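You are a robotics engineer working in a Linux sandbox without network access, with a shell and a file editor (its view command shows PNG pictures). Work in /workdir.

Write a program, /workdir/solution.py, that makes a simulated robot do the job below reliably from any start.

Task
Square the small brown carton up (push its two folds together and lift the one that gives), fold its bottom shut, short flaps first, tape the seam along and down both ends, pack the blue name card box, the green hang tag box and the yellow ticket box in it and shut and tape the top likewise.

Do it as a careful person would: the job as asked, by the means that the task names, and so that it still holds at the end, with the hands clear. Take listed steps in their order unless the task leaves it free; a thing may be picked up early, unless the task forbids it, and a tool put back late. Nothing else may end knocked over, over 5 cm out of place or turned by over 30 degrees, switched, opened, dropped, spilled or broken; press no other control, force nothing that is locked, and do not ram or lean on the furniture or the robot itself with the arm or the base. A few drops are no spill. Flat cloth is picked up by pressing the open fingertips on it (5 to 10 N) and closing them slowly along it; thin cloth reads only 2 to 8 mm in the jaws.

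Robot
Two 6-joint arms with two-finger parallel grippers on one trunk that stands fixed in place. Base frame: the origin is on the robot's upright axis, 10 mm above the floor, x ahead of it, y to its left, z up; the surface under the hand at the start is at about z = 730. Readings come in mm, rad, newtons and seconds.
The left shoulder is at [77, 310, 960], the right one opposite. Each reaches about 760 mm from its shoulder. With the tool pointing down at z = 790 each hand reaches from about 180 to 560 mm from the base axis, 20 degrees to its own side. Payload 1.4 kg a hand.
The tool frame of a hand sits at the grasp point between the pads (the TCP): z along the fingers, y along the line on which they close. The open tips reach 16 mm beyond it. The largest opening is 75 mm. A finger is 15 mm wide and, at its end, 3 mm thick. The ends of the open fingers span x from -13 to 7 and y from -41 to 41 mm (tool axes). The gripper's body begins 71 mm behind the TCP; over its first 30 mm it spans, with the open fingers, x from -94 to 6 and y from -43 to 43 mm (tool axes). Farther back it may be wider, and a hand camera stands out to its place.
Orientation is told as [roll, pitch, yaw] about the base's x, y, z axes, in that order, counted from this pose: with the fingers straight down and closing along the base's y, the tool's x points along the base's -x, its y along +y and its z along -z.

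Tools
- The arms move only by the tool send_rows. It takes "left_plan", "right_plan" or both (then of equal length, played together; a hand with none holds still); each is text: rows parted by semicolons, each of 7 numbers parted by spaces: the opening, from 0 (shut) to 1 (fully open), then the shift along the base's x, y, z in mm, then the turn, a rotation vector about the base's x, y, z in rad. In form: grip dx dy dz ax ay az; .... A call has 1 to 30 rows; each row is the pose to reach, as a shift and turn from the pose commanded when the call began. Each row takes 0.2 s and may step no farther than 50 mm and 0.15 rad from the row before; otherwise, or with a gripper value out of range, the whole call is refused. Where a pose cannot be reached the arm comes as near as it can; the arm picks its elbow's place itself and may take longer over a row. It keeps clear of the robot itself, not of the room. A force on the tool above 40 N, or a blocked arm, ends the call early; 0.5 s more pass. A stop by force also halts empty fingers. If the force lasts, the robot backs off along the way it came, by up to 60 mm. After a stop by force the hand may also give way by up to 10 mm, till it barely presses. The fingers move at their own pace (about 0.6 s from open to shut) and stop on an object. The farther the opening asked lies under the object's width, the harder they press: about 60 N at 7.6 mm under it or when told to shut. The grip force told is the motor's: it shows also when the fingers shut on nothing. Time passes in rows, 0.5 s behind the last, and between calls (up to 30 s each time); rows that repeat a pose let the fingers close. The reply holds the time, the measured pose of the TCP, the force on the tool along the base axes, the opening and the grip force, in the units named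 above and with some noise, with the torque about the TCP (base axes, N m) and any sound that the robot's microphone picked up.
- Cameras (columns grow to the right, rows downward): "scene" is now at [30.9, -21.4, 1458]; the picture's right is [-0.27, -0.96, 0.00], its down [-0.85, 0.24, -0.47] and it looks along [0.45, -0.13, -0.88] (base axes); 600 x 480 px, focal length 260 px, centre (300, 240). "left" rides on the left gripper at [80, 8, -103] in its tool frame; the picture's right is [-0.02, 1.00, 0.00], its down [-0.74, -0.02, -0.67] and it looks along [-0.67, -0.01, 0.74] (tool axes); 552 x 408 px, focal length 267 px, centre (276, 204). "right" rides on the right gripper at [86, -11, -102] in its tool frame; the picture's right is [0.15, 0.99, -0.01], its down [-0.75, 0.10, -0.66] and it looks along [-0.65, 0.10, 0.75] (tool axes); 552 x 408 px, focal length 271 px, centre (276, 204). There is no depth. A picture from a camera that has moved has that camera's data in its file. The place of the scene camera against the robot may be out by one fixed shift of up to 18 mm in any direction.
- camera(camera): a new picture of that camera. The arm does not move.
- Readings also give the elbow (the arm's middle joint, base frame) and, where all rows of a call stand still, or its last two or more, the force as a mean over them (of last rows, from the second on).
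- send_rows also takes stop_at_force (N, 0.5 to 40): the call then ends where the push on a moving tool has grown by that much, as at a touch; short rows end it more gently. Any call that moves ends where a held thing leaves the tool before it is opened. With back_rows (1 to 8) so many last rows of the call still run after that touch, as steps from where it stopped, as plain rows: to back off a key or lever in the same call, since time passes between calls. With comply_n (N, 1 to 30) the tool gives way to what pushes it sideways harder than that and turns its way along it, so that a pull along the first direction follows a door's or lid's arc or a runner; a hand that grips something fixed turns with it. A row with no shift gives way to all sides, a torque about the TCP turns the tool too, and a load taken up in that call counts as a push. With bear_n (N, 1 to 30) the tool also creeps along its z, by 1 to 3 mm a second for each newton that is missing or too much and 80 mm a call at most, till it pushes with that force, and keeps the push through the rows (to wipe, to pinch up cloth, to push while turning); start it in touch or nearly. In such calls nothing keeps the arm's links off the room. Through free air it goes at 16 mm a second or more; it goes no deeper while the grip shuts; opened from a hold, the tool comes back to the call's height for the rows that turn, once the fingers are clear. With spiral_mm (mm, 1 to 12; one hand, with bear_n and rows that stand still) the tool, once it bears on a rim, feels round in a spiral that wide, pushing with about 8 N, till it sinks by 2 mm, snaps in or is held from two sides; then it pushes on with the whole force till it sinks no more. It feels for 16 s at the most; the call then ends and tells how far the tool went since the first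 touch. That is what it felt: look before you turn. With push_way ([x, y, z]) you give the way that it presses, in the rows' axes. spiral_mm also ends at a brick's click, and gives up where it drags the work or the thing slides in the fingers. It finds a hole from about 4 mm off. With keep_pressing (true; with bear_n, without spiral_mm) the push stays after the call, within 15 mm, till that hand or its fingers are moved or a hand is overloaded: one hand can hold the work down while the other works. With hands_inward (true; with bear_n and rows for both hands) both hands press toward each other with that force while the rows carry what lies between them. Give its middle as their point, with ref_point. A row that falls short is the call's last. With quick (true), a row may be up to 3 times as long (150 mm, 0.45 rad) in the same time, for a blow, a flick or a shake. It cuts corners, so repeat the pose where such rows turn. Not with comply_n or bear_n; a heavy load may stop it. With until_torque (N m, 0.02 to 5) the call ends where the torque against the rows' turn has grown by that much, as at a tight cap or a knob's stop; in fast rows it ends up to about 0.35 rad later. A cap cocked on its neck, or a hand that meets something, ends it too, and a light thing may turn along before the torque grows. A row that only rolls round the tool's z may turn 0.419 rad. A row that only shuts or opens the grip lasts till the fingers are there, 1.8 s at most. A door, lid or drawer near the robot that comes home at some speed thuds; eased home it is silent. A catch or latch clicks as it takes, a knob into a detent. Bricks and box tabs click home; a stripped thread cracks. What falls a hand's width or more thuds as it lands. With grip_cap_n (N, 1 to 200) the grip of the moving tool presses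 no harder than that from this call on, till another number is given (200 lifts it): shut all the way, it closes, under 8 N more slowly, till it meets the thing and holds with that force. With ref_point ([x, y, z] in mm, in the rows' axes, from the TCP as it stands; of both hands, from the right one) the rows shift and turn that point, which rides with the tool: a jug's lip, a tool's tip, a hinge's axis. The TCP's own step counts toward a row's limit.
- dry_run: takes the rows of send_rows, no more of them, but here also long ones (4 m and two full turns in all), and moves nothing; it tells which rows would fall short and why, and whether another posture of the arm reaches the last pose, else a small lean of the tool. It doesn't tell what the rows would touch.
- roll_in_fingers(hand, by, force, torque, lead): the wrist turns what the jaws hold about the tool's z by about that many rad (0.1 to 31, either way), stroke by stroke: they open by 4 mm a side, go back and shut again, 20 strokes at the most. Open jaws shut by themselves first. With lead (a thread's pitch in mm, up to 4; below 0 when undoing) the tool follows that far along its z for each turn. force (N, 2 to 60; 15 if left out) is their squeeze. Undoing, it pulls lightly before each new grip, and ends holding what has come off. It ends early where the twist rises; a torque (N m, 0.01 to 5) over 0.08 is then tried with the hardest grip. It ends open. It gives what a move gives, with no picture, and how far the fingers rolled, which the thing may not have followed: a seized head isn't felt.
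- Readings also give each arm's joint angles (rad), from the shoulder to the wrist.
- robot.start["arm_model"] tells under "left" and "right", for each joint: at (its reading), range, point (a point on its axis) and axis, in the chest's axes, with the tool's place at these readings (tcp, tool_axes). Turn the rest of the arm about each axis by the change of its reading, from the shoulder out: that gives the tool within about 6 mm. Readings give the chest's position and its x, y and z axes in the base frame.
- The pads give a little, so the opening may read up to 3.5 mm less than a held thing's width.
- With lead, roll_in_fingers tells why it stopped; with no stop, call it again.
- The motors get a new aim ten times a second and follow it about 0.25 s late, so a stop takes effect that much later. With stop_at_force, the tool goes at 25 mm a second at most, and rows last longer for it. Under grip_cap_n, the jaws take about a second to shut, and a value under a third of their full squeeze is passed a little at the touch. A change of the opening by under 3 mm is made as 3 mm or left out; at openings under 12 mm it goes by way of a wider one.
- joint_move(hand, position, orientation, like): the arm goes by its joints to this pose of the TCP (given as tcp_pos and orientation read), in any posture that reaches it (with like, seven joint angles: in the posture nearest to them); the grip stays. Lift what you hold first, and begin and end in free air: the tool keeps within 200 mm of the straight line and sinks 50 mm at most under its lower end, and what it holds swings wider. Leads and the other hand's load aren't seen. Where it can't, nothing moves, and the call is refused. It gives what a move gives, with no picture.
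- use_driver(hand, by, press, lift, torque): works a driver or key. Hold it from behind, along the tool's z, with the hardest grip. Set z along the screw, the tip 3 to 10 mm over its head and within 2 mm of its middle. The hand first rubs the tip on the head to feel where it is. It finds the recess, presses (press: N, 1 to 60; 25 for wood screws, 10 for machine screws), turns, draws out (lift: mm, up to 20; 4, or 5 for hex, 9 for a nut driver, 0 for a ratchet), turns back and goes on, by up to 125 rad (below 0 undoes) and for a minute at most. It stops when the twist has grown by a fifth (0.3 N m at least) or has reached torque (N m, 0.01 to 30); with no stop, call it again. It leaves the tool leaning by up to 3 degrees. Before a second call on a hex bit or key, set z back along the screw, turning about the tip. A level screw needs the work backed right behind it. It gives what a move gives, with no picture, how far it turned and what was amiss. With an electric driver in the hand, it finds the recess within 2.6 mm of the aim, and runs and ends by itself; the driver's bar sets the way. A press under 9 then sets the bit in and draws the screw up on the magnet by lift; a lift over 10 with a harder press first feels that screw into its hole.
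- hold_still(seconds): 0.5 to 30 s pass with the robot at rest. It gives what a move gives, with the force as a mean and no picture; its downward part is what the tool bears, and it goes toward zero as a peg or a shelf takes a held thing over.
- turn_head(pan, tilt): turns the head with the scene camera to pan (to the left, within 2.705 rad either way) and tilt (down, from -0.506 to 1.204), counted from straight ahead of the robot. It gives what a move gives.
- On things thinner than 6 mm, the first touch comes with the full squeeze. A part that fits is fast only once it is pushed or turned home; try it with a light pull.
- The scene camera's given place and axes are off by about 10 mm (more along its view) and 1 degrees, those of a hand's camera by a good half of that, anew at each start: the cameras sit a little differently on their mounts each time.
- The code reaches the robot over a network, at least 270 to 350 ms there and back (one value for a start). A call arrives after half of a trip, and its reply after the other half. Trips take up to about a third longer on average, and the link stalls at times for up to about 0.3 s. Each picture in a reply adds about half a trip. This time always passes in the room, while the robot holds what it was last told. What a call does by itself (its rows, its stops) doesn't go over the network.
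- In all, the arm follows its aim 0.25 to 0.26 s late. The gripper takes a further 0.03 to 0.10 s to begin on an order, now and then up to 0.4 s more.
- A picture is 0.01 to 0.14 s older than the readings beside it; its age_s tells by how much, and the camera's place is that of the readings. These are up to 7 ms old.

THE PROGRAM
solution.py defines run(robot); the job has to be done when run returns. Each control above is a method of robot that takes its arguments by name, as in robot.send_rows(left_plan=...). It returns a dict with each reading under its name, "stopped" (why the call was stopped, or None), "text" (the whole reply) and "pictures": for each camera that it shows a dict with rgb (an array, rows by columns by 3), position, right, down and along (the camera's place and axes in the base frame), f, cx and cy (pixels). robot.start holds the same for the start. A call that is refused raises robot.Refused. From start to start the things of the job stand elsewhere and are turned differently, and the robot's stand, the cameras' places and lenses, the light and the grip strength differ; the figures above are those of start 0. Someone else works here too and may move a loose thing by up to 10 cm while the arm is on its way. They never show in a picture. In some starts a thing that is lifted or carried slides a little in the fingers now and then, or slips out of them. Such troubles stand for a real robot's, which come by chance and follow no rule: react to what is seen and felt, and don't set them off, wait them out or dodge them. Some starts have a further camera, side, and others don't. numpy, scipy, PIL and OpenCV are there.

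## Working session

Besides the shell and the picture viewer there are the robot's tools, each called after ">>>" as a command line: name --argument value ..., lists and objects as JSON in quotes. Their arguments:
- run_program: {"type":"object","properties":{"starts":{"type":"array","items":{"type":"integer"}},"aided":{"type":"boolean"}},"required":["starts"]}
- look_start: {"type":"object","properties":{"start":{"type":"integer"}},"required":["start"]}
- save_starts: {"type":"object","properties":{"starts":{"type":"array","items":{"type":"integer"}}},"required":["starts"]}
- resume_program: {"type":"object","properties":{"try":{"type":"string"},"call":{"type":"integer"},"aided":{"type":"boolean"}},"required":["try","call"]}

Start 0 reads:
time_s: 0.0
left_tcp_pos: [272.0, 446.4, 972.6]
left_orientation: [0.005, 0.007, 0.002]
left_force: [-0.5, 0.3, -0.1]
left_moment: [0.04, 0.01, -0.01]
left_width: 75.0
left_grasp_force: 0.1
left_joint angles: [-0.517, 0.089, 0.0, 1.761, 1.293, 1.578, -0.513]
left_elbow: [98.1, 321.0, 1223.0]
right_tcp_pos: [310.4, -121.5, 995.1]
right_orientation: [0.017, -0.004, 0.003]
right_force: [-0.8, -0.8, -0.5]
right_moment: [0.0, -0.01, -0.02]
right_width: 75.0
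right_grasp_force: 0.1
right_joint angles: [0.539, 0.269, 0.0, 1.459, 1.401, 1.559, 0.536]
right_elbow: [136.9, -253.9, 1214.1]
chest position: [0.1, 0.1, 960.0]
chest axes: [[1.0, -0.0005, 0.0], [0.0005, 1.0, 0.0], [0.0, 0.0, 1.0]]
head pan, tilt: [-0.272, 1.082]
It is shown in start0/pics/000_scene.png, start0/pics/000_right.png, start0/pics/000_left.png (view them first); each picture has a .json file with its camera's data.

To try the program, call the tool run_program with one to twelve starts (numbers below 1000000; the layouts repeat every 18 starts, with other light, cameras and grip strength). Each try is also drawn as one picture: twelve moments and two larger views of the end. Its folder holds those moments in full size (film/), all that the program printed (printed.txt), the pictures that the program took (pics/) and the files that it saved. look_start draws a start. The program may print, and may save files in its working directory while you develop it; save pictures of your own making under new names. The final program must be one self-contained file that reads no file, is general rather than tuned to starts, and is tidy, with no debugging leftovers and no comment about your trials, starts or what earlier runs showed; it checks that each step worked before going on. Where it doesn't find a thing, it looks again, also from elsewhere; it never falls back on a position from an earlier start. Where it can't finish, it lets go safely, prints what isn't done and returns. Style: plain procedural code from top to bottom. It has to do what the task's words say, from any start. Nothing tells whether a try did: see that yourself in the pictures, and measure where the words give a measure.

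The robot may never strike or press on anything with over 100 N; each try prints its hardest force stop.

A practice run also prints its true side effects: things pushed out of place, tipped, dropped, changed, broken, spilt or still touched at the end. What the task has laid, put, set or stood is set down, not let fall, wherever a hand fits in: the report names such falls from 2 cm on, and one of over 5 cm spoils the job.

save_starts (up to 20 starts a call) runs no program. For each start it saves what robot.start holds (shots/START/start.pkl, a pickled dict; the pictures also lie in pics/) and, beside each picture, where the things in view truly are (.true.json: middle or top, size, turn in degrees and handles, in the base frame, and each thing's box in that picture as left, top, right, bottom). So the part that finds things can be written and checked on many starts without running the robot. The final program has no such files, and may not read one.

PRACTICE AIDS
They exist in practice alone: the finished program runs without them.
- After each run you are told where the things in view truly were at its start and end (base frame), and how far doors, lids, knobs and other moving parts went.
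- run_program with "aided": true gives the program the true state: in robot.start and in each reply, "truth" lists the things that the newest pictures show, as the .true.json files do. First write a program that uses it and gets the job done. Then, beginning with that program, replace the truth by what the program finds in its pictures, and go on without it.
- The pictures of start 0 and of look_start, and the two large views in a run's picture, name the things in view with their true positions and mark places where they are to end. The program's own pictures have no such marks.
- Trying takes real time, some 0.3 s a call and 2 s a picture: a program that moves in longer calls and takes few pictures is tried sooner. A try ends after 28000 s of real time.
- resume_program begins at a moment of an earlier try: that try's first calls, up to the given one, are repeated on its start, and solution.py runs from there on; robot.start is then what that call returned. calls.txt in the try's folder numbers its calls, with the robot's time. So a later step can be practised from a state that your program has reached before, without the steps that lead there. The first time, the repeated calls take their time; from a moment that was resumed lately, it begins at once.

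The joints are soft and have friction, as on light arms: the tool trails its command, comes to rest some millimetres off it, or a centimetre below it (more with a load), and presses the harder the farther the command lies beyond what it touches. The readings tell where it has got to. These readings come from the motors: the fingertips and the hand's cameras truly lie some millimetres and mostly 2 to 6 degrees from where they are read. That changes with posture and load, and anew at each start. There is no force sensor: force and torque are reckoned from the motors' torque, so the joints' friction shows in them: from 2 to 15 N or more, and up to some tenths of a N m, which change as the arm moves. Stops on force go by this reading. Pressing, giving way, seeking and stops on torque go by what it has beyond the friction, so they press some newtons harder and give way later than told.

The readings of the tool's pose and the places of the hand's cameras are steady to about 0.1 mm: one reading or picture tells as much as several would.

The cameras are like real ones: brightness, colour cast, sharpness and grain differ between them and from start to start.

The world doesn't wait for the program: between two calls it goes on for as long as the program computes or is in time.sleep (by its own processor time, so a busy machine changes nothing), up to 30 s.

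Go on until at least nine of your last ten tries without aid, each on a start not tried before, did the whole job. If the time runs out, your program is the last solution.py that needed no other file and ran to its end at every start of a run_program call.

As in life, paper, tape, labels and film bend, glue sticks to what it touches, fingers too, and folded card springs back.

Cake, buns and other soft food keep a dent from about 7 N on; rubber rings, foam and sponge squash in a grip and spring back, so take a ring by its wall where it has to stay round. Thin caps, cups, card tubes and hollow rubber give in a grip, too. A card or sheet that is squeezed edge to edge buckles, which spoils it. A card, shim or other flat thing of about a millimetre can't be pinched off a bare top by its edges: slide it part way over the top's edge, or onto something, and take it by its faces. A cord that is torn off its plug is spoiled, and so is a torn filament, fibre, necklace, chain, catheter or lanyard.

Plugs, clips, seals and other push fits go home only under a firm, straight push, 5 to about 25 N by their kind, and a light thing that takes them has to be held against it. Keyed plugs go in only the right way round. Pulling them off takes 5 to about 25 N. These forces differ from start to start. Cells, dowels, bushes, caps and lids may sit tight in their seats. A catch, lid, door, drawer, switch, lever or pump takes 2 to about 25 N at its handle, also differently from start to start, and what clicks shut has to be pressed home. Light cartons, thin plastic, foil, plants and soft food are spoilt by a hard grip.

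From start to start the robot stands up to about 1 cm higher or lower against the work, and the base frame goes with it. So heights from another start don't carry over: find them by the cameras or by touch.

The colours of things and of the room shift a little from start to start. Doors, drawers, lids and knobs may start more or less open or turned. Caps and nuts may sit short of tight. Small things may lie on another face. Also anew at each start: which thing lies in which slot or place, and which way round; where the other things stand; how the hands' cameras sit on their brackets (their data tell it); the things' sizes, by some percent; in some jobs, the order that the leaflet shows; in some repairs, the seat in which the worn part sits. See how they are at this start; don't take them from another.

```bash
cd /workdir; ls -laR . | head -50; cat start0/pics/*.json; nproc; free -g; python3 -V
```

```text
.:
total 16
drwxr-xr-x  4 agent agent 4096 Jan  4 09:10 .
drwxr-xr-x 22 root  root  4096 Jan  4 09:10 ..
drwxr-xr-x  2 agent agent 4096 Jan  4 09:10 pics
drwxr-xr-x  3 agent agent 4096 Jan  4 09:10 start0

./pics:
total 8
drwxr-xr-x 2 agent agent 4096 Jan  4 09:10 .
drwxr-xr-x 4 agent agent 4096 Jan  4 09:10 ..

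./start0:
total 12
drwxr-xr-x 3 agent agent 4096 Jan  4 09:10 .
drwxr-xr-x 4 agent agent 4096 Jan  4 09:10 ..
drwxr-xr-x 2 agent agent 4096 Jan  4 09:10 pics

./start0/pics:
total 1100
drwxr-xr-x 2 agent agent   4096 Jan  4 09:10 .
drwxr-xr-x 3 agent agent   4096 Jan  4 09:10 ..
-rw-r--r-- 1 agent agent    197 Jan  1  1970 000_left.json
-rw-r--r-- 1 agent agent 328716 Jan  1  1970 000_left.png
-rw-r--r-- 1 agent agent    197 Jan  1  1970 000_right.json
-rw-r--r-- 1 agent agent 353041 Jan  1  1970 000_right.png
-rw-r--r-- 1 agent agent    196 Jan  1  1970 000_scene.json
-rw-r--r-- 1 agent agent 416228 Jan  1  1970 000_scene.png
{"position": [193.9, 453.0, 1076.5], "right": [0.0197, 0.9998, 0.0102], "down": [0.7444, -0.0215, 0.6674], "along": [0.6675, -0.0056, -0.7446], "f": 266.9, "cx": 276.0, "cy": 204.0, "age_s": 0.026}{"position": [224.4, -134.9, 1096.6], "right": [-0.1489, 0.9885, 0.0249], "down": [0.7428, 0.0952, 0.6627], "along": [0.6528, 0.1171, -0.7484], "f": 271.2, "cx": 276.0, "cy": 204.0, "age_s": 0.048}{"position": [30.9, -21.4, 1458.0], "right": [-0.2687, -0.9632, 0.0], "down": [-0.8504, 0.2373, -0.4695], "along": [0.4523, -0.1262, -0.8829], "f": 259.6, "cx": 300.0, "cy": 240.0, "age_s": 0.031}2
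               total        used        free      shared  buff/cache   available
Mem:               3           0           3           0           0           3
Swap:              0           0           0
Python 3.13.15
```

View /workdir/start0/pics/000_scene.png

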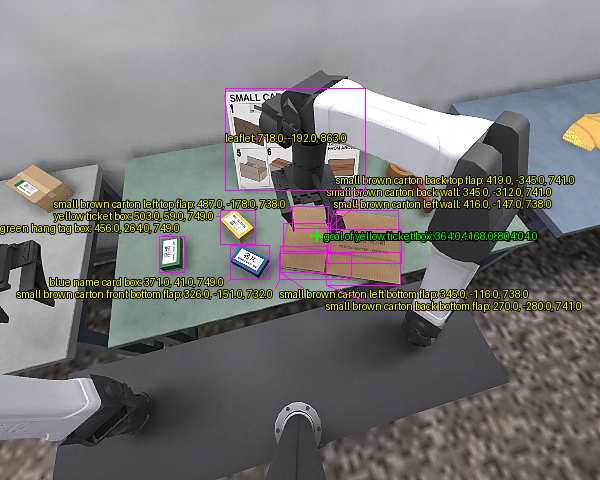

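View /workdir/start0/pics/000_right.png

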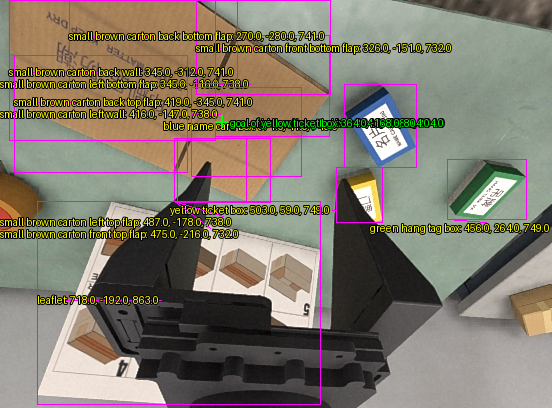

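View /workdir/start0/pics/000_left.png

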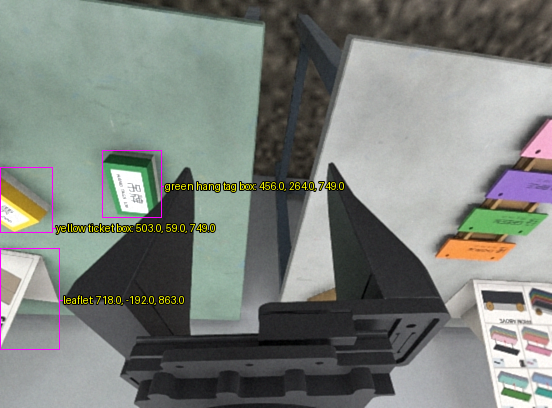

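>>> save_starts --starts '[0,1,2,3,4,5,6,7,8,9,10,11,12,13,14,15,16,17]'

```text
shots/0: start.pkl, pics/000_scene.true.json, pics/000_right.true.json, pics/000_left.true.json
shots/1: start.pkl, pics/000_scene.true.json, pics/000_right.true.json, pics/000_left.true.json
shots/2: start.pkl, pics/000_scene.true.json, pics/000_right.true.json, pics/000_left.true.json
shots/3: start.pkl, pics/000_scene.true.json, pics/000_right.true.json, pics/000_left.true.json
shots/4: start.pkl, pics/000_scene.true.json, pics/000_right.true.json, pics/000_left.true.json
shots/5: start.pkl, pics/000_scene.true.json, pics/000_right.true.json, pics/000_left.true.json
shots/6: start.pkl, pics/000_scene.true.json, pics/000_right.true.json, pics/000_left.true.json
shots/7: start.pkl, pics/000_scene.true.json, pics/000_right.true.json, pics/000_left.true.json
shots/8: start.pkl, pics/000_scene.true.json, pics/000_right.true.json, pics/000_left.true.json
shots/9: start.pkl, pics/000_scene.true.json, pics/000_right.true.json, pics/000_left.true.json
shots/10: start.pkl, pics/000_scene.true.json, pics/000_right.true.json, pics/000_left.true.json
shots/11: start.pkl, pics/000_scene.true.json, pics/000_right.true.json, pics/000_left.true.json
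shots/12: start.pkl, pics/000_scene.true.json, pics/000_right.true.json, pics/000_left.true.json
shots/13: start.pkl, pics/000_scene.true.json, pics/000_right.true.json, pics/000_left.true.json
shots/14: start.pkl, pics/000_scene.true.json, pics/000_right.true.json, pics/000_left.true.json
shots/15: start.pkl, pics/000_scene.true.json, pics/000_right.true.json, pics/000_left.true.json
shots/16: start.pkl, pics/000_scene.true.json, pics/000_right.true.json, pics/000_left.true.json
shots/17: start.pkl, pics/000_scene.true.json, pics/000_right.true.json, pics/000_left.true.json
```

>>> look_start --start 1

```text
time_s: 0.0
left_tcp_pos: [331.8, 519.7, 945.3]
left_orientation: [0.03, -0.009, 0.003]
left_force: [0.2, -0.1, -0.1]
left_moment: [0.02, -0.02, -0.01]
left_width: 75.0
left_grasp_force: 0.0
left_joint angles: [-0.6, 0.421, 0.0, 1.452, 1.248, 1.59, -0.597]
left_elbow: [165.1, 372.2, 1200.9]
right_tcp_pos: [305.6, -133.8, 992.8]
right_orientation: [0.018, -0.003, 0.0]
right_force: [0.6, 0.3, 0.2]
right_moment: [0.03, 0.0, -0.04]
right_width: 75.0
right_grasp_force: 0.0
right_joint angles: [0.515, 0.227, 0.0, 1.52, 1.382, 1.559, 0.515]
right_elbow: [129.1, -261.1, 1216.9]
chest position: [-0.1, -0.0, 960.2]
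chest axes: [[1.0, -0.0003, 0.0], [0.0003, 1.0, 0.0], [0.0, 0.0, 1.0]]
head pan, tilt: [0.113, 1.016]
pictures: runs/002_start1/pics/000_scene.png, runs/002_start1/pics/000_right.png, runs/002_start1/pics/000_left.png
```

```bash
cd /workdir; cat shots/0/pics/000_scene.true.json; echo; ls shots/0/pics; python3 -c "
import pickle
d=pickle.load(open('shots/0/start.pkl','rb'))
for k,v in d.items():
    if k!='pictures': print(k,v)
print(d['pictures'].keys())
"; for i in $(seq 0 17); do ls shots/$i/pics | grep side; done; pip list 2>/dev/null
```

```text
{"time_s": 0.0, "things": [{"name": "blue name card box", "centre": [371.0, 41.0, 749.0], "size": [97.0, 57.0, 37.0], "yaw": -133.0, "tilt": 0, "foot_top_z": [730.0, 767.0], "box": [230, 245, 269, 279]}, {"name": "small brown carton inside", "top": [364.0, -168.0, 804.0], "size": [208.0, 128.0], "yaw": -114.0}, {"name": "green hang tag box", "centre": [456.0, 264.0, 749.0], "size": [97.0, 57.0, 37.0], "yaw": -3.0, "tilt": 0, "foot_top_z": [730.0, 767.0], "box": [159, 236, 184, 272]}, {"name": "yellow ticket box", "centre": [503.0, 59.0, 749.0], "size": [97.0, 57.0, 37.0], "yaw": 29.0, "tilt": 0, "foot_top_z": [730.0, 767.0], "box": [220, 210, 255, 244]}, {"name": "small brown carton left bottom flap", "centre": [345.0, -116.0, 738.0], "handles": [[311.0, -126.0, 739.0]], "moves": "turns", "axis": [-0.4, -0.92, 0.03], "pivot": [378.0, -130.0, 738.0], "now": 0.0, "shut_open": [90.0, 0.0], "box": [280, 246, 326, 272]}, {"name": "small brown carton front bottom flap", "centre": [326.0, -151.0, 732.0], "handles": [[315.0, -108.0, 732.0]], "moves": "turns", "axis": [0.4, 0.92, 0.0], "pivot": [358.0, -166.0, 732.0], "now": 0.0, "shut_open": [90.0, 0.0], "box": [279, 253, 351, 279]}, {"name": "small brown carton left wall", "centre":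 [416.0, -147.0, 738.0], "moves": "turns", "axis": [-0.92, 0.4, 0.0], "pivot": [388.0, -211.0, 739.0], "now": 2.0, "shut_open": [90.0, 0.0], "box": [283, 223, 330, 251]}, {"name": "small brown carton back bottom flap", "centre": [270.0, -280.0, 741.0], "handles": [[231.0, -302.0, 741.0]], "moves": "turns", "axis": [-0.4, -0.92, 0.0], "pivot": [303.0, -294.0, 741.0], "now": 0.0, "shut_open": [90.0, 0.0], "box": [326, 252, 400, 285]}, {"name": "small brown carton left top flap", "centre": [487.0, -178.0, 738.0], "handles": [[512.0, -189.0, 738.0]], "moves": "turns", "axis": [0.4, 0.92, -0.03], "pivot": [455.0, -164.0, 738.0], "now": 0.0, "shut_open": [90.0, 0.0], "box": [292, 206, 328, 228]}, {"name": "small brown carton back wall", "centre": [345.0, -312.0, 741.0], "moves": "turns", "axis": [-0.92, 0.4, 0.0], "pivot": [301.0, -413.0, 739.0], "now": 178.0, "shut_open": [90.0, 0.0], "box": [327, 229, 401, 263]}, {"name": "small brown carton front top flap", "centre": [475.0, -216.0, 732.0], "handles": [[500.0, -227.0, 732.0]], "moves": "turns", "axis": [-0.4, -0.92, 0.0], "pivot": [442.0, -202.0, 732.0], "now": 0.0, "shut_open": [90.0, 0.0]}, {"name": "small brown carton back top flap", "centre": [419.0, -345.0, 741.0], "handles": [[444.0, -355.0, 741.0]], "moves": "turns", "axis": [0.4, 0.92, 0.0], "pivot": [386.0, -330.0, 741.0], "now": 0.0, "shut_open": [90.0, 0.0], "box": [336, 210, 398, 236]}, {"name": "leaflet", "centre": [718.0, -192.0, 863.0], "size": [420.0, 193.0, 265.0], "yaw": -102.0, "tilt": 0, "foot_top_z": [730.0, 995.0], "box": [225, 88, 365, 190]}]}
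000_left.json
000_left.png
000_left.true.json
000_right.json
000_right.png
000_right.true.json
000_scene.json
000_scene.png
000_scene.true.json
stopped None
text time_s: 0.0
left_tcp_pos: [272.0, 446.4, 972.6]
left_orientation: [0.005, 0.007, 0.002]
left_force: [-0.5, 0.3, -0.1]
left_moment: [0.04, 0.01, -0.01]
left_width: 75.0
left_grasp_force: 0.1
left_joint angles: [-0.517, 0.089, 0.0, 1.761, 1.293, 1.578, -0.513]
left_elbow: [98.1, 321.0, 1223.0]
right_tcp_pos: [310.4, -121.5, 995.1]
right_orientation: [0.017, -0.004, 0.003]
right_force: [-0.8, -0.8, -0.5]
right_moment: [0.0, -0.01, -0.02]
right_width: 75.0
right_grasp_force: 0.1
right_joint angles: [0.539, 0.269, 0.0, 1.459, 1.401, 1.559, 0.536]
right_elbow: [136.9, -253.9, 1214.1]
chest position: [0.1, 0.1, 960.0]
chest axes: [[1.0, -0.0005, 0.0], [0.0005, 1.0, 0.0], [0.0, 0.0, 1.0]]
head pan, tilt: [-0.272, 1.082]
time_s 0.0
left_tcp_pos [272.0, 446.4, 972.6]
left_orientation [0.005, 0.007, 0.002]
left_force [-0.5, 0.3, -0.1]
left_moment [0.04, 0.01, -0.01]
left_width 75.0
left_grasp_force 0.1
left_joint angles [-0.517, 0.089, 0.0, 1.761, 1.293, 1.578, -0.513]
left_elbow [98.1, 321.0, 1223.0]
right_tcp_pos [310.4, -121.5, 995.1]
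right_orientation [0.017, -0.004, 0.003]
right_force [-0.8, -0.8, -0.5]
right_moment [0.0, -0.01, -0.02]
right_width 75.0
right_grasp_force 0.1
right_joint angles [0.539, 0.269, 0.0, 1.459, 1.401, 1.559, 0.536]
right_elbow [136.9, -253.9, 1214.1]
chest position [0.1, 0.1, 960.0]
chest axes [[1.0, -0.0005, 0.0], [0.0005, 1.0, 0.0], [0.0, 0.0, 1.0]]
head pan, tilt [-0.272, 1.082]
arm_model {'left': {'at': [-0.51574, 0.08971, 0.0, 1.76174, 1.29364, 1.5783, -0.51348], 'range': [[-2.58309, 3.01942], [-1.53589, 2.05949], [0.0, 0.0], [0.03491, 3.05433], [-1.53589, 1.53589], [0.03491, 3.10669], [-2.05949, 2.05949]], 'point': [[60.0, 300.0, -40.9], [77.4, 309.8, 0.0], [77.4, 309.8, 0.0], [98.0, 321.5, 262.9], [317.2, 445.8, 252.7], [351.4, 465.2, 178.6], [316.8, 445.9, 143.4]], 'axis': [[0.0, 0.0, -1.0], [-0.4932, 0.8699, 0.0], [0.0, 0.0, 0.0], [-0.4932, 0.8699, 0.0], [-0.4932, 0.8699, 0.0], [0.8699, 0.4932, -0.0035], [0.0067, -0.0047, 1.0]], 'slides': [False, False, False, False, False, False, False], 'tcp': [271.9, 446.4, 12.7], 'tool_axes': [[-1.0, -0.0023, 0.0067], [-0.0023, 1.0, 0.0048], [-0.0067, 0.0047, -1.0]]}, 'right': {'at': [0.53948, 0.26948, 0.0, 1.45892, 1.40167, 1.55788, 0.53547], 'range': [[-2.58309, 3.01942], [-1.53589, 2.05949], [0.0, 0.0], [0.03491, 3.05433], [-1.53589, 1.53589], [0.03491, 3.10669], [-2.05949, 2.05949]], 'point': [[60.0, -300.0, -40.9], [77.1, -289.7, 0.0], [77.1, -289.7, 0.0], [137.4, -253.6, 254.5], [353.1, -124.5, 275.3], [387.7, -103.8, 201.8], [354.0, -123.4, 166.0]], 'axis': [[0.0, 0.0, 1.0], [-0.5137, 0.8579, 0.0], [0.0, 0.0, 0.0], [-0.5137, 0.8579, 0.0], [-0.5137, 0.8579, 0.0], [-0.8579, -0.5137, -0.0115], [0.0033, 0.017, -0.9999]], 'slides': [False, False, False, False, False, False, False], 'tcp': [310.4, -121.4, 34.9], 'tool_axes': [[-1.0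, -0.0041, -0.0033], [-0.0042, 0.9998, 0.017], [0.0033, 0.017, -0.9999]]}}
dict_keys(['scene', 'right', 'left'])
```

View /workdir/runs/002_start1/pics/000_scene.png

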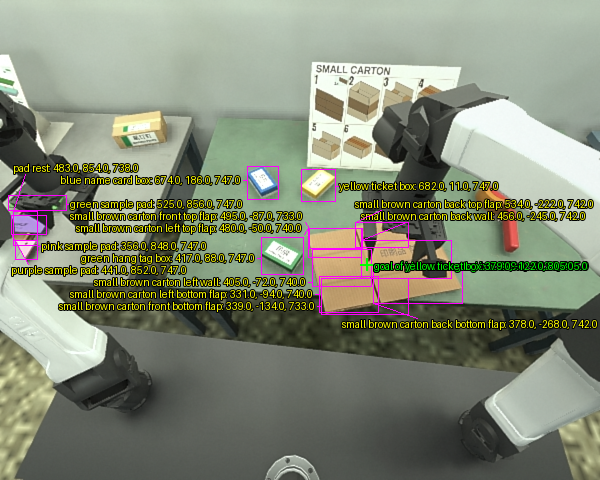

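```bash
cd /workdir; mkdir -p dev; cat > dev/mont.py <<'E'
import sys
from PIL import Image
def mont(files,out,cols,scale=1.0,crop=None):
    ims=[Image.open(f).convert('RGB') for f in files]
    if crop: ims=[i.crop(crop) for i in ims]
    ims=[i.resize((int(i.width*scale),int(i.height*scale)),Image.LANCZOS) for i in ims]
    w=max(i.width for i in ims);h=max(i.height for i in ims)
    rows=(len(ims)+cols-1)//cols
    M=Image.new('RGB',(w*cols,h*rows))
    for k,i in enumerate(ims): M.paste(i,((k%cols)*w,(k//cols)*h))
    M.save(out)
if __name__=='__main__':
    mont(sys.argv[4:],sys.argv[1],int(sys.argv[2]),float(sys.argv[3]))
E
python3 -c "
import sys; sys.path.insert(0,'dev')
from mont import mont
mont([f'shots/{i}/pics/000_scene.png' for i in range(9)],'dev/m1.png',3,1,(0,40,600,400))
mont([f'shots/{i}/pics/000_scene.png' for i in range(9,18)],'dev/m2.png',3,1,(0,40,600,400))
"
python3 - <<'E'
import json,glob
for i in range(18):
    T={}
    for f in glob.glob(f'shots/{i}/pics/*.true.json'):
        for t in json.load(open(f))['things']: T[t['name']]=t
    print('==',i)
    for n,t in T.items():
        if 'flap' in n or 'wall' in n: continue
        print('  ',n,{k:v for k,v in t.items() if k not in('name','box')})
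E
```

```text
== 0
   blue name card box {'centre': [371.0, 41.0, 749.0], 'size': [97.0, 57.0, 37.0], 'yaw': -133.0, 'tilt': 0, 'foot_top_z': [730.0, 767.0]}
   small brown carton inside {'top': [364.0, -168.0, 804.0], 'size': [208.0, 128.0], 'yaw': -114.0}
   green hang tag box {'centre': [456.0, 264.0, 749.0], 'size': [97.0, 57.0, 37.0], 'yaw': -3.0, 'tilt': 0, 'foot_top_z': [730.0, 767.0]}
   yellow ticket box {'centre': [503.0, 59.0, 749.0], 'size': [97.0, 57.0, 37.0], 'yaw': 29.0, 'tilt': 0, 'foot_top_z': [730.0, 767.0]}
   leaflet {'centre': [718.0, -192.0, 863.0], 'size': [420.0, 193.0, 265.0], 'yaw': -102.0, 'tilt': 0, 'foot_top_z': [730.0, 995.0]}
== 1
   blue name card box {'centre': [674.0, 186.0, 747.0], 'size': [97.0, 57.0, 32.0], 'yaw': -142.0, 'tilt': 0, 'foot_top_z': [732.0, 763.0]}
   small brown carton inside {'top': [379.0, -122.0, 805.0], 'size': [208.0, 128.0], 'yaw': -74.0}
   green hang tag box {'centre': [417.0, 88.0, 747.0], 'size': [97.0, 57.0, 32.0], 'yaw': -115.0, 'tilt': 0, 'foot_top_z': [732.0, 763.0]}
   yellow ticket box {'centre': [682.0, 11.0, 747.0], 'size': [97.0, 57.0, 32.0], 'yaw': 146.0, 'tilt': 0, 'foot_top_z': [732.0, 763.0]}
   pink sample pad {'centre': [356.0, 848.0, 747.0], 'size': [147.0, 57.0, 5.0], 'yaw': -87.0, 'tilt': 0, 'foot_top_z': [745.0, 750.0]}
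   purple sample pad {'centre': [441.0, 852.0, 747.0], 'size': [147.0, 57.0, 5.0], 'yaw': -87.0, 'tilt': 0, 'foot_top_z': [745.0, 750.0]}
   pad rest {'centre': [483.0, 854.0, 738.0], 'size': [90.0, 328.0, 13.0], 'yaw': -87.0, 'tilt': 0, 'foot_top_z': [732.0, 745.0]}
   green sample pad {'centre': [525.0, 856.0, 747.0], 'size': [147.0, 57.0, 5.0], 'yaw': -87.0, 'tilt': 0, 'foot_top_z': [745.0, 750.0]}
== 2
   small brown carton {'centre': [357.0, -120.0, 735.0], 'size': [220.0, 91.0, 4.0], 'yaw': -75.0, 'tilt': 0, 'foot_top_z': [734.0, 737.0]}
   blue name card box {'centre': [359.0, 54.0, 750.0], 'size': [102.0, 60.0, 34.0], 'yaw': -6.0, 'tilt': 0, 'foot_top_z': [734.0, 767.0]}
   small brown carton inside {'top': [319.0, -131.0, 807.0], 'size': [208.0, 128.0], 'yaw': -75.0}
   green hang tag box {'centre': [301.0, 190.0, 750.0], 'size': [102.0, 60.0, 34.0], 'yaw': 82.0, 'tilt': 0, 'foot_top_z': [734.0, 767.0]}
   yellow ticket box {'centre': [467.0, 122.0, 750.0], 'size': [102.0, 60.0, 34.0], 'yaw': 165.0, 'tilt': 0, 'foot_top_z': [734.0, 767.0]}
   leaflet {'centre': [680.0, -180.0, 866.0], 'size': [420.0, 193.0, 265.0], 'yaw': -84.0, 'tilt': 0, 'foot_top_z': [734.0, 999.0]}
== 3
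   small brown carton {'centre': [438.0, -61.0, 740.0], 'size': [220.0, 91.0, 4.0], 'yaw': 18.0, 'tilt': 0, 'foot_top_z': [738.0, 742.0]}
   blue name card box {'centre': [524.0, 152.0, 756.0], 'size': [99.0, 59.0, 35.0], 'yaw': 93.0, 'tilt': 0, 'foot_top_z': [738.0, 774.0]}
   small brown carton inside {'top': [450.0, -98.0, 812.0], 'size': [208.0, 128.0], 'yaw': 18.0}
   green hang tag box {'centre': [353.0, 124.0, 756.0], 'size': [99.0, 59.0, 35.0], 'yaw': 104.0, 'tilt': 0, 'foot_top_z': [738.0, 774.0]}
   yellow ticket box {'centre': [678.0, 163.0, 756.0], 'size': [99.0, 59.0, 35.0], 'yaw': -123.0, 'tilt': 0, 'foot_top_z': [738.0, 774.0]}
== 4
   small brown carton {'centre': [332.0, -135.0, 739.0], 'size': [220.0, 91.0, 4.0], 'yaw': -93.0, 'tilt': 0, 'foot_top_z': [737.0, 740.0]}
   blue name card box {'centre': [216.0, 116.0, 753.0], 'size': [100.0, 59.0, 32.0], 'yaw': -56.0, 'tilt': 0, 'foot_top_z': [737.0, 769.0]}
   small brown carton inside {'top': [293.0, -133.0, 810.0], 'size': [208.0, 128.0], 'yaw': -93.0}
   green hang tag box {'centre': [467.0, 128.0, 753.0], 'size': [100.0, 59.0, 32.0], 'yaw': -155.0, 'tilt': 0, 'foot_top_z': [737.0, 769.0]}
   yellow ticket box {'centre': [349.0, 198.0, 753.0], 'size': [100.0, 59.0, 32.0], 'yaw': 151.0, 'tilt': 0, 'foot_top_z': [737.0, 769.0]}
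   leaflet {'centre': [698.0, -227.0, 870.0], 'size': [420.0, 193.0, 265.0], 'yaw': -92.0, 'tilt': 0, 'foot_top_z': [737.0, 1002.0]}
== 5
   small brown carton {'centre': [422.0, -135.0, 738.0], 'size': [220.0, 91.0, 4.0], 'yaw': -49.0, 'tilt': 0, 'foot_top_z': [736.0, 740.0]}
   blue name card box {'centre': [534.0, 209.0, 753.0], 'size': [101.0, 59.0, 33.0], 'yaw': 8.0, 'tilt': 0, 'foot_top_z': [736.0, 770.0]}
   small brown carton inside {'top': [392.0, -161.0, 810.0], 'size': [208.0, 128.0], 'yaw': -49.0}
   green hang tag box {'centre': [350.0, 74.0, 753.0], 'size': [101.0, 59.0, 33.0], 'yaw': -4.0, 'tilt': 0, 'foot_top_z': [736.0, 770.0]}
   yellow ticket box {'centre': [378.0, 202.0, 753.0], 'size': [101.0, 59.0, 33.0], 'yaw': 178.0, 'tilt': 0, 'foot_top_z': [736.0, 770.0]}
== 6
   small brown carton {'centre': [353.0, -149.0, 744.0], 'size': [220.0, 91.0, 4.0], 'yaw': -83.0, 'tilt': 0, 'foot_top_z': [742.0, 746.0]}
   blue name card box {'centre': [452.0, 46.0, 760.0], 'size': [95.0, 56.0, 35.0], 'yaw': -81.0, 'tilt': 0, 'foot_top_z': [742.0, 777.0]}
   small brown carton inside {'top': [314.0, -153.0, 816.0], 'size': [208.0, 128.0], 'yaw': -83.0}
   green hang tag box {'centre': [290.0, 114.0, 760.0], 'size': [95.0, 56.0, 35.0], 'yaw': 148.0, 'tilt': 0, 'foot_top_z': [742.0, 777.0]}
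   yellow ticket box {'centre': [610.0, 116.0, 760.0], 'size': [95.0, 56.0, 35.0], 'yaw': 1.0, 'tilt': 0, 'foot_top_z': [742.0, 777.0]}
   leaflet {'centre': [712.0, -190.0, 875.0], 'size': [420.0, 193.0, 265.0], 'yaw': -84.0, 'tilt': 0, 'foot_top_z': [742.0, 1008.0]}
== 7
   small brown carton {'centre': [532.0, -206.0, 751.0], 'size': [220.0, 91.0, 4.0], 'yaw': -102.0, 'tilt': 0, 'foot_top_z': [750.0, 753.0]}
   blue name card box {'centre': [475.0, 6.0, 766.0], 'size': [93.0, 55.0, 32.0], 'yaw': 175.0, 'tilt': 0, 'foot_top_z': [750.0, 782.0]}
   small brown carton inside {'top': [493.0, -198.0, 823.0], 'size': [208.0, 128.0], 'yaw': -102.0}
   green hang tag box {'centre': [491.0, 162.0, 766.0], 'size': [93.0, 55.0, 32.0], 'yaw': -11.0, 'tilt': 0, 'foot_top_z': [750.0, 782.0]}
   yellow ticket box {'centre': [642.0, 138.0, 766.0], 'size': [93.0, 55.0, 32.0], 'yaw': -136.0, 'tilt': 0, 'foot_top_z': [750.0, 782.0]}
== 8
   small brown carton {'centre': [371.0, -106.0, 740.0], 'size': [220.0, 91.0, 4.0], 'yaw': -82.0, 'tilt': 0, 'foot_top_z': [738.0, 741.0]}
   blue name card box {'centre': [249.0, 232.0, 756.0], 'size': [103.0, 61.0, 35.0], 'yaw': -115.0, 'tilt': 0, 'foot_top_z': [738.0, 773.0]}
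   small brown carton inside {'top': [332.0, -112.0, 811.0], 'size': [208.0, 128.0], 'yaw': -82.0}
   green hang tag box {'centre': [436.0, 98.0, 756.0], 'size': [103.0, 61.0, 35.0], 'yaw': 95.0, 'tilt': 0, 'foot_top_z': [738.0, 773.0]}
   yellow ticket box {'centre': [439.0, 277.0, 756.0], 'size': [103.0, 61.0, 35.0], 'yaw': 11.0, 'tilt': 0, 'foot_top_z': [738.0, 773.0]}
   leaflet {'centre': [681.0, -78.0, 871.0], 'size': [420.0, 193.0, 265.0], 'yaw': -79.0, 'tilt': 0, 'foot_top_z': [738.0, 1003.0]}
== 9
   blue name card box {'centre': [612.0, -72.0, 754.0], 'size': [94.0, 56.0, 37.0], 'yaw': -65.0, 'tilt': 0, 'foot_top_z': [735.0, 772.0]}
   small brown carton inside {'top': [341.0, -234.0, 809.0], 'size': [208.0, 128.0], 'yaw': -93.0}
   green hang tag box {'centre': [375.0, -29.0, 754.0], 'size': [94.0, 56.0, 37.0], 'yaw': -94.0, 'tilt': 0, 'foot_top_z': [735.0, 772.0]}
   yellow ticket box {'centre': [490.0, -11.0, 754.0], 'size': [94.0, 56.0, 37.0], 'yaw': -97.0, 'tilt': 0, 'foot_top_z': [735.0, 772.0]}
   pink sample pad {'centre': [483.0, 763.0, 751.0], 'size': [151.0, 58.0, 5.0], 'yaw': -96.0, 'tilt': 0, 'foot_top_z': [749.0, 754.0]}
   purple sample pad {'centre': [564.0, 754.0, 751.0], 'size': [151.0, 58.0, 5.0], 'yaw': -96.0, 'tilt': 0, 'foot_top_z': [749.0, 754.0]}
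   pad rest {'centre': [605.0, 750.0, 742.0], 'size': [93.0, 314.0, 13.0], 'yaw': -96.0, 'tilt': 0, 'foot_top_z': [735.0, 749.0]}
== 10
   blue name card box {'centre': [427.0, 174.0, 753.0], 'size': [91.0, 54.0, 36.0], 'yaw': -113.0, 'tilt': 0, 'foot_top_z': [735.0, 771.0]}
   small brown carton inside {'top': [425.0, -19.0, 808.0], 'size': [208.0, 128.0], 'yaw': 164.0}
   green hang tag box {'centre': [230.0, 212.0, 753.0], 'size': [91.0, 54.0, 36.0], 'yaw': 32.0, 'tilt': 0, 'foot_top_z': [735.0, 771.0]}
   yellow ticket box {'centre': [344.0, 302.0, 753.0], 'size': [91.0, 54.0, 36.0], 'yaw': -26.0, 'tilt': 0, 'foot_top_z': [735.0, 771.0]}
== 11
   small brown carton {'centre': [416.0, -164.0, 744.0], 'size': [220.0, 91.0, 4.0], 'yaw': -85.0, 'tilt': 0, 'foot_top_z': [743.0, 746.0]}
   blue name card box {'centre': [357.0, 25.0, 761.0], 'size': [95.0, 56.0, 36.0], 'yaw': -24.0, 'tilt': 0, 'foot_top_z': [743.0, 778.0]}
   small brown carton inside {'top': [376.0, -168.0, 816.0], 'size': [208.0, 128.0], 'yaw': -85.0}
   green hang tag box {'centre': [495.0, 44.0, 761.0], 'size': [95.0, 56.0, 36.0], 'yaw': 36.0, 'tilt': 0, 'foot_top_z': [743.0, 778.0]}
   yellow ticket box {'centre': [656.0, 61.0, 761.0], 'size': [95.0, 56.0, 36.0], 'yaw': -112.0, 'tilt': 0, 'foot_top_z': [743.0, 778.0]}
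   red tape gun {'centre': [457.0, -535.0, 772.0], 'size': [307.0, 125.0, 58.0], 'yaw': -6.0, 'tilt': 0, 'foot_top_z': [743.0, 801.0], 'handles': [[362.0, -543.0, 772.0]]}
== 12
   blue name card box {'centre': [439.0, -74.0, 749.0], 'size': [102.0, 60.0, 32.0], 'yaw': 99.0, 'tilt': 0, 'foot_top_z': [732.0, 765.0]}
   small brown carton inside {'top': [398.0, -257.0, 806.0], 'size': [208.0, 128.0], 'yaw': -97.0}
   green hang tag box {'centre': [573.0, 32.0, 749.0], 'size': [102.0, 60.0, 32.0], 'yaw': -12.0, 'tilt': 0, 'foot_top_z': [732.0, 765.0]}
   yellow ticket box {'centre': [445.0, 60.0, 749.0], 'size': [102.0, 60.0, 32.0], 'yaw': 146.0, 'tilt': 0, 'foot_top_z': [732.0, 765.0]}
   purple sample pad {'centre': [402.0, 792.0, 748.0], 'size': [138.0, 53.0, 5.0], 'yaw': -94.0, 'tilt': 0, 'foot_top_z': [745.0, 750.0]}
   leaflet {'centre': [703.0, -302.0, 865.0], 'size': [420.0, 193.0, 265.0], 'yaw': -92.0, 'tilt': 0, 'foot_top_z': [732.0, 998.0]}
   pad rest {'centre': [443.0, 789.0, 739.0], 'size': [89.0, 322.0, 13.0], 'yaw': -94.0, 'tilt': 0, 'foot_top_z': [732.0, 745.0]}
   green sample pad {'centre': [485.0, 786.0, 748.0], 'size': [138.0, 53.0, 5.0], 'yaw': -94.0, 'tilt': 0, 'foot_top_z': [745.0, 750.0]}
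   red tape gun {'centre': [365.0, -610.0, 761.0], 'size': [307.0, 125.0, 58.0], 'yaw': 34.0, 'tilt': 0, 'foot_top_z': [732.0, 790.0], 'handles': [[297.0, -677.0, 761.0]]}
== 13
   small brown carton {'centre': [268.0, -211.0, 742.0], 'size': [220.0, 91.0, 4.0], 'yaw': -65.0, 'tilt': 0, 'foot_top_z': [741.0, 744.0]}
   blue name card box {'centre': [500.0, -56.0, 756.0], 'size': [95.0, 56.0, 32.0], 'yaw': -17.0, 'tilt': 0, 'foot_top_z': [741.0, 772.0]}
   small brown carton inside {'top': [232.0, -228.0, 814.0], 'size': [208.0, 128.0], 'yaw': -65.0}
   green hang tag box {'centre': [214.0, 105.0, 756.0], 'size': [95.0, 56.0, 32.0], 'yaw': -149.0, 'tilt': 0, 'foot_top_z': [741.0, 772.0]}
   yellow ticket box {'centre': [347.0, 18.0, 756.0], 'size': [95.0, 56.0, 32.0], 'yaw': -123.0, 'tilt': 0, 'foot_top_z': [741.0, 772.0]}
   leaflet {'centre': [696.0, -351.0, 873.0], 'size': [420.0, 193.0, 265.0], 'yaw': -93.0, 'tilt': 0, 'foot_top_z': [741.0, 1006.0]}
   red tape gun {'centre': [385.0, -640.0, 770.0], 'size': [307.0, 125.0, 58.0], 'yaw': 32.0, 'tilt': 0, 'foot_top_z': [741.0, 799.0], 'handles': [[315.0, -704.0, 770.0]]}
== 14
   blue name card box {'centre': [530.0, -48.0, 767.0], 'size': [95.0, 56.0, 36.0], 'yaw': 75.0, 'tilt': 0, 'foot_top_z': [748.0, 785.0]}
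   small brown carton inside {'top': [495.0, -238.0, 822.0], 'size': [208.0, 128.0], 'yaw': -115.0}
   green hang tag box {'centre': [654.0, 31.0, 767.0], 'size': [95.0, 56.0, 36.0], 'yaw': -136.0, 'tilt': 0, 'foot_top_z': [748.0, 785.0]}
   yellow ticket box {'centre': [401.0, 11.0, 767.0], 'size': [95.0, 56.0, 36.0], 'yaw': 100.0, 'tilt': 0, 'foot_top_z': [748.0, 785.0]}
== 15
   small brown carton {'centre': [428.0, -238.0, 743.0], 'size': [220.0, 91.0, 4.0], 'yaw': -18.0, 'tilt': 0, 'foot_top_z': [741.0, 745.0]}
   blue name card box {'centre': [346.0, 56.0, 758.0], 'size': [99.0, 59.0, 34.0], 'yaw': 31.0, 'tilt': 0, 'foot_top_z': [741.0, 775.0]}
   small brown carton inside {'top': [416.0, -276.0, 815.0], 'size': [208.0, 128.0], 'yaw': -18.0}
   green hang tag box {'centre': [474.0, -10.0, 758.0], 'size': [99.0, 59.0, 34.0], 'yaw': -110.0, 'tilt': 0, 'foot_top_z': [741.0, 775.0]}
   yellow ticket box {'centre': [631.0, -115.0, 758.0], 'size': [99.0, 59.0, 34.0], 'yaw': 129.0, 'tilt': 0, 'foot_top_z': [741.0, 775.0]}
   red tape gun {'centre': [438.0, -609.0, 770.0], 'size': [307.0, 125.0, 58.0], 'yaw': -27.0, 'tilt': 0, 'foot_top_z': [741.0, 799.0], 'handles': [[347.0, -581.0, 770.0]]}
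== 16
   small brown carton {'centre': [424.0, -162.0, 750.0], 'size': [220.0, 91.0, 4.0], 'yaw': -85.0, 'tilt': 0, 'foot_top_z': [748.0, 751.0]}
   blue name card box {'centre': [404.0, 37.0, 764.0], 'size': [99.0, 59.0, 32.0], 'yaw': -4.0, 'tilt': 0, 'foot_top_z': [748.0, 780.0]}
   small brown carton inside {'top': [385.0, -165.0, 821.0], 'size': [208.0, 128.0], 'yaw': -85.0}
   green hang tag box {'centre': [636.0, 88.0, 764.0], 'size': [99.0, 59.0, 32.0], 'yaw': 57.0, 'tilt': 0, 'foot_top_z': [748.0, 780.0]}
   yellow ticket box {'centre': [509.0, 126.0, 764.0], 'size': [99.0, 59.0, 32.0], 'yaw': 92.0, 'tilt': 0, 'foot_top_z': [748.0, 780.0]}
== 17
   small brown carton {'centre': [407.0, -169.0, 738.0], 'size': [220.0, 91.0, 4.0], 'yaw': -98.0, 'tilt': 0, 'foot_top_z': [736.0, 740.0]}
   blue name card box {'centre': [386.0, 140.0, 753.0], 'size': [101.0, 60.0, 33.0], 'yaw': 155.0, 'tilt': 0, 'foot_top_z': [736.0, 769.0]}
   small brown carton inside {'top': [368.0, -164.0, 810.0], 'size': [208.0, 128.0], 'yaw': -98.0}
   green hang tag box {'centre': [501.0, 28.0, 753.0], 'size': [101.0, 60.0, 33.0], 'yaw': -119.0, 'tilt': 0, 'foot_top_z': [736.0, 769.0]}
   yellow ticket box {'centre': [602.0, 82.0, 753.0], 'size': [101.0, 60.0, 33.0], 'yaw': 127.0, 'tilt': 0, 'foot_top_z': [736.0, 769.0]}
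   leaflet {'centre': [720.0, -277.0, 869.0], 'size': [420.0, 193.0, 265.0], 'yaw': -111.0, 'tilt': 0, 'foot_top_z': [736.0, 1001.0]}
   red tape gun {'centre': [483.0, -583.0, 765.0], 'size': [307.0, 125.0, 58.0], 'yaw': 52.0, 'tilt': 0, 'foot_top_z': [736.0, 794.0], 'handles': [[439.0, -667.0, 765.0]]}
```

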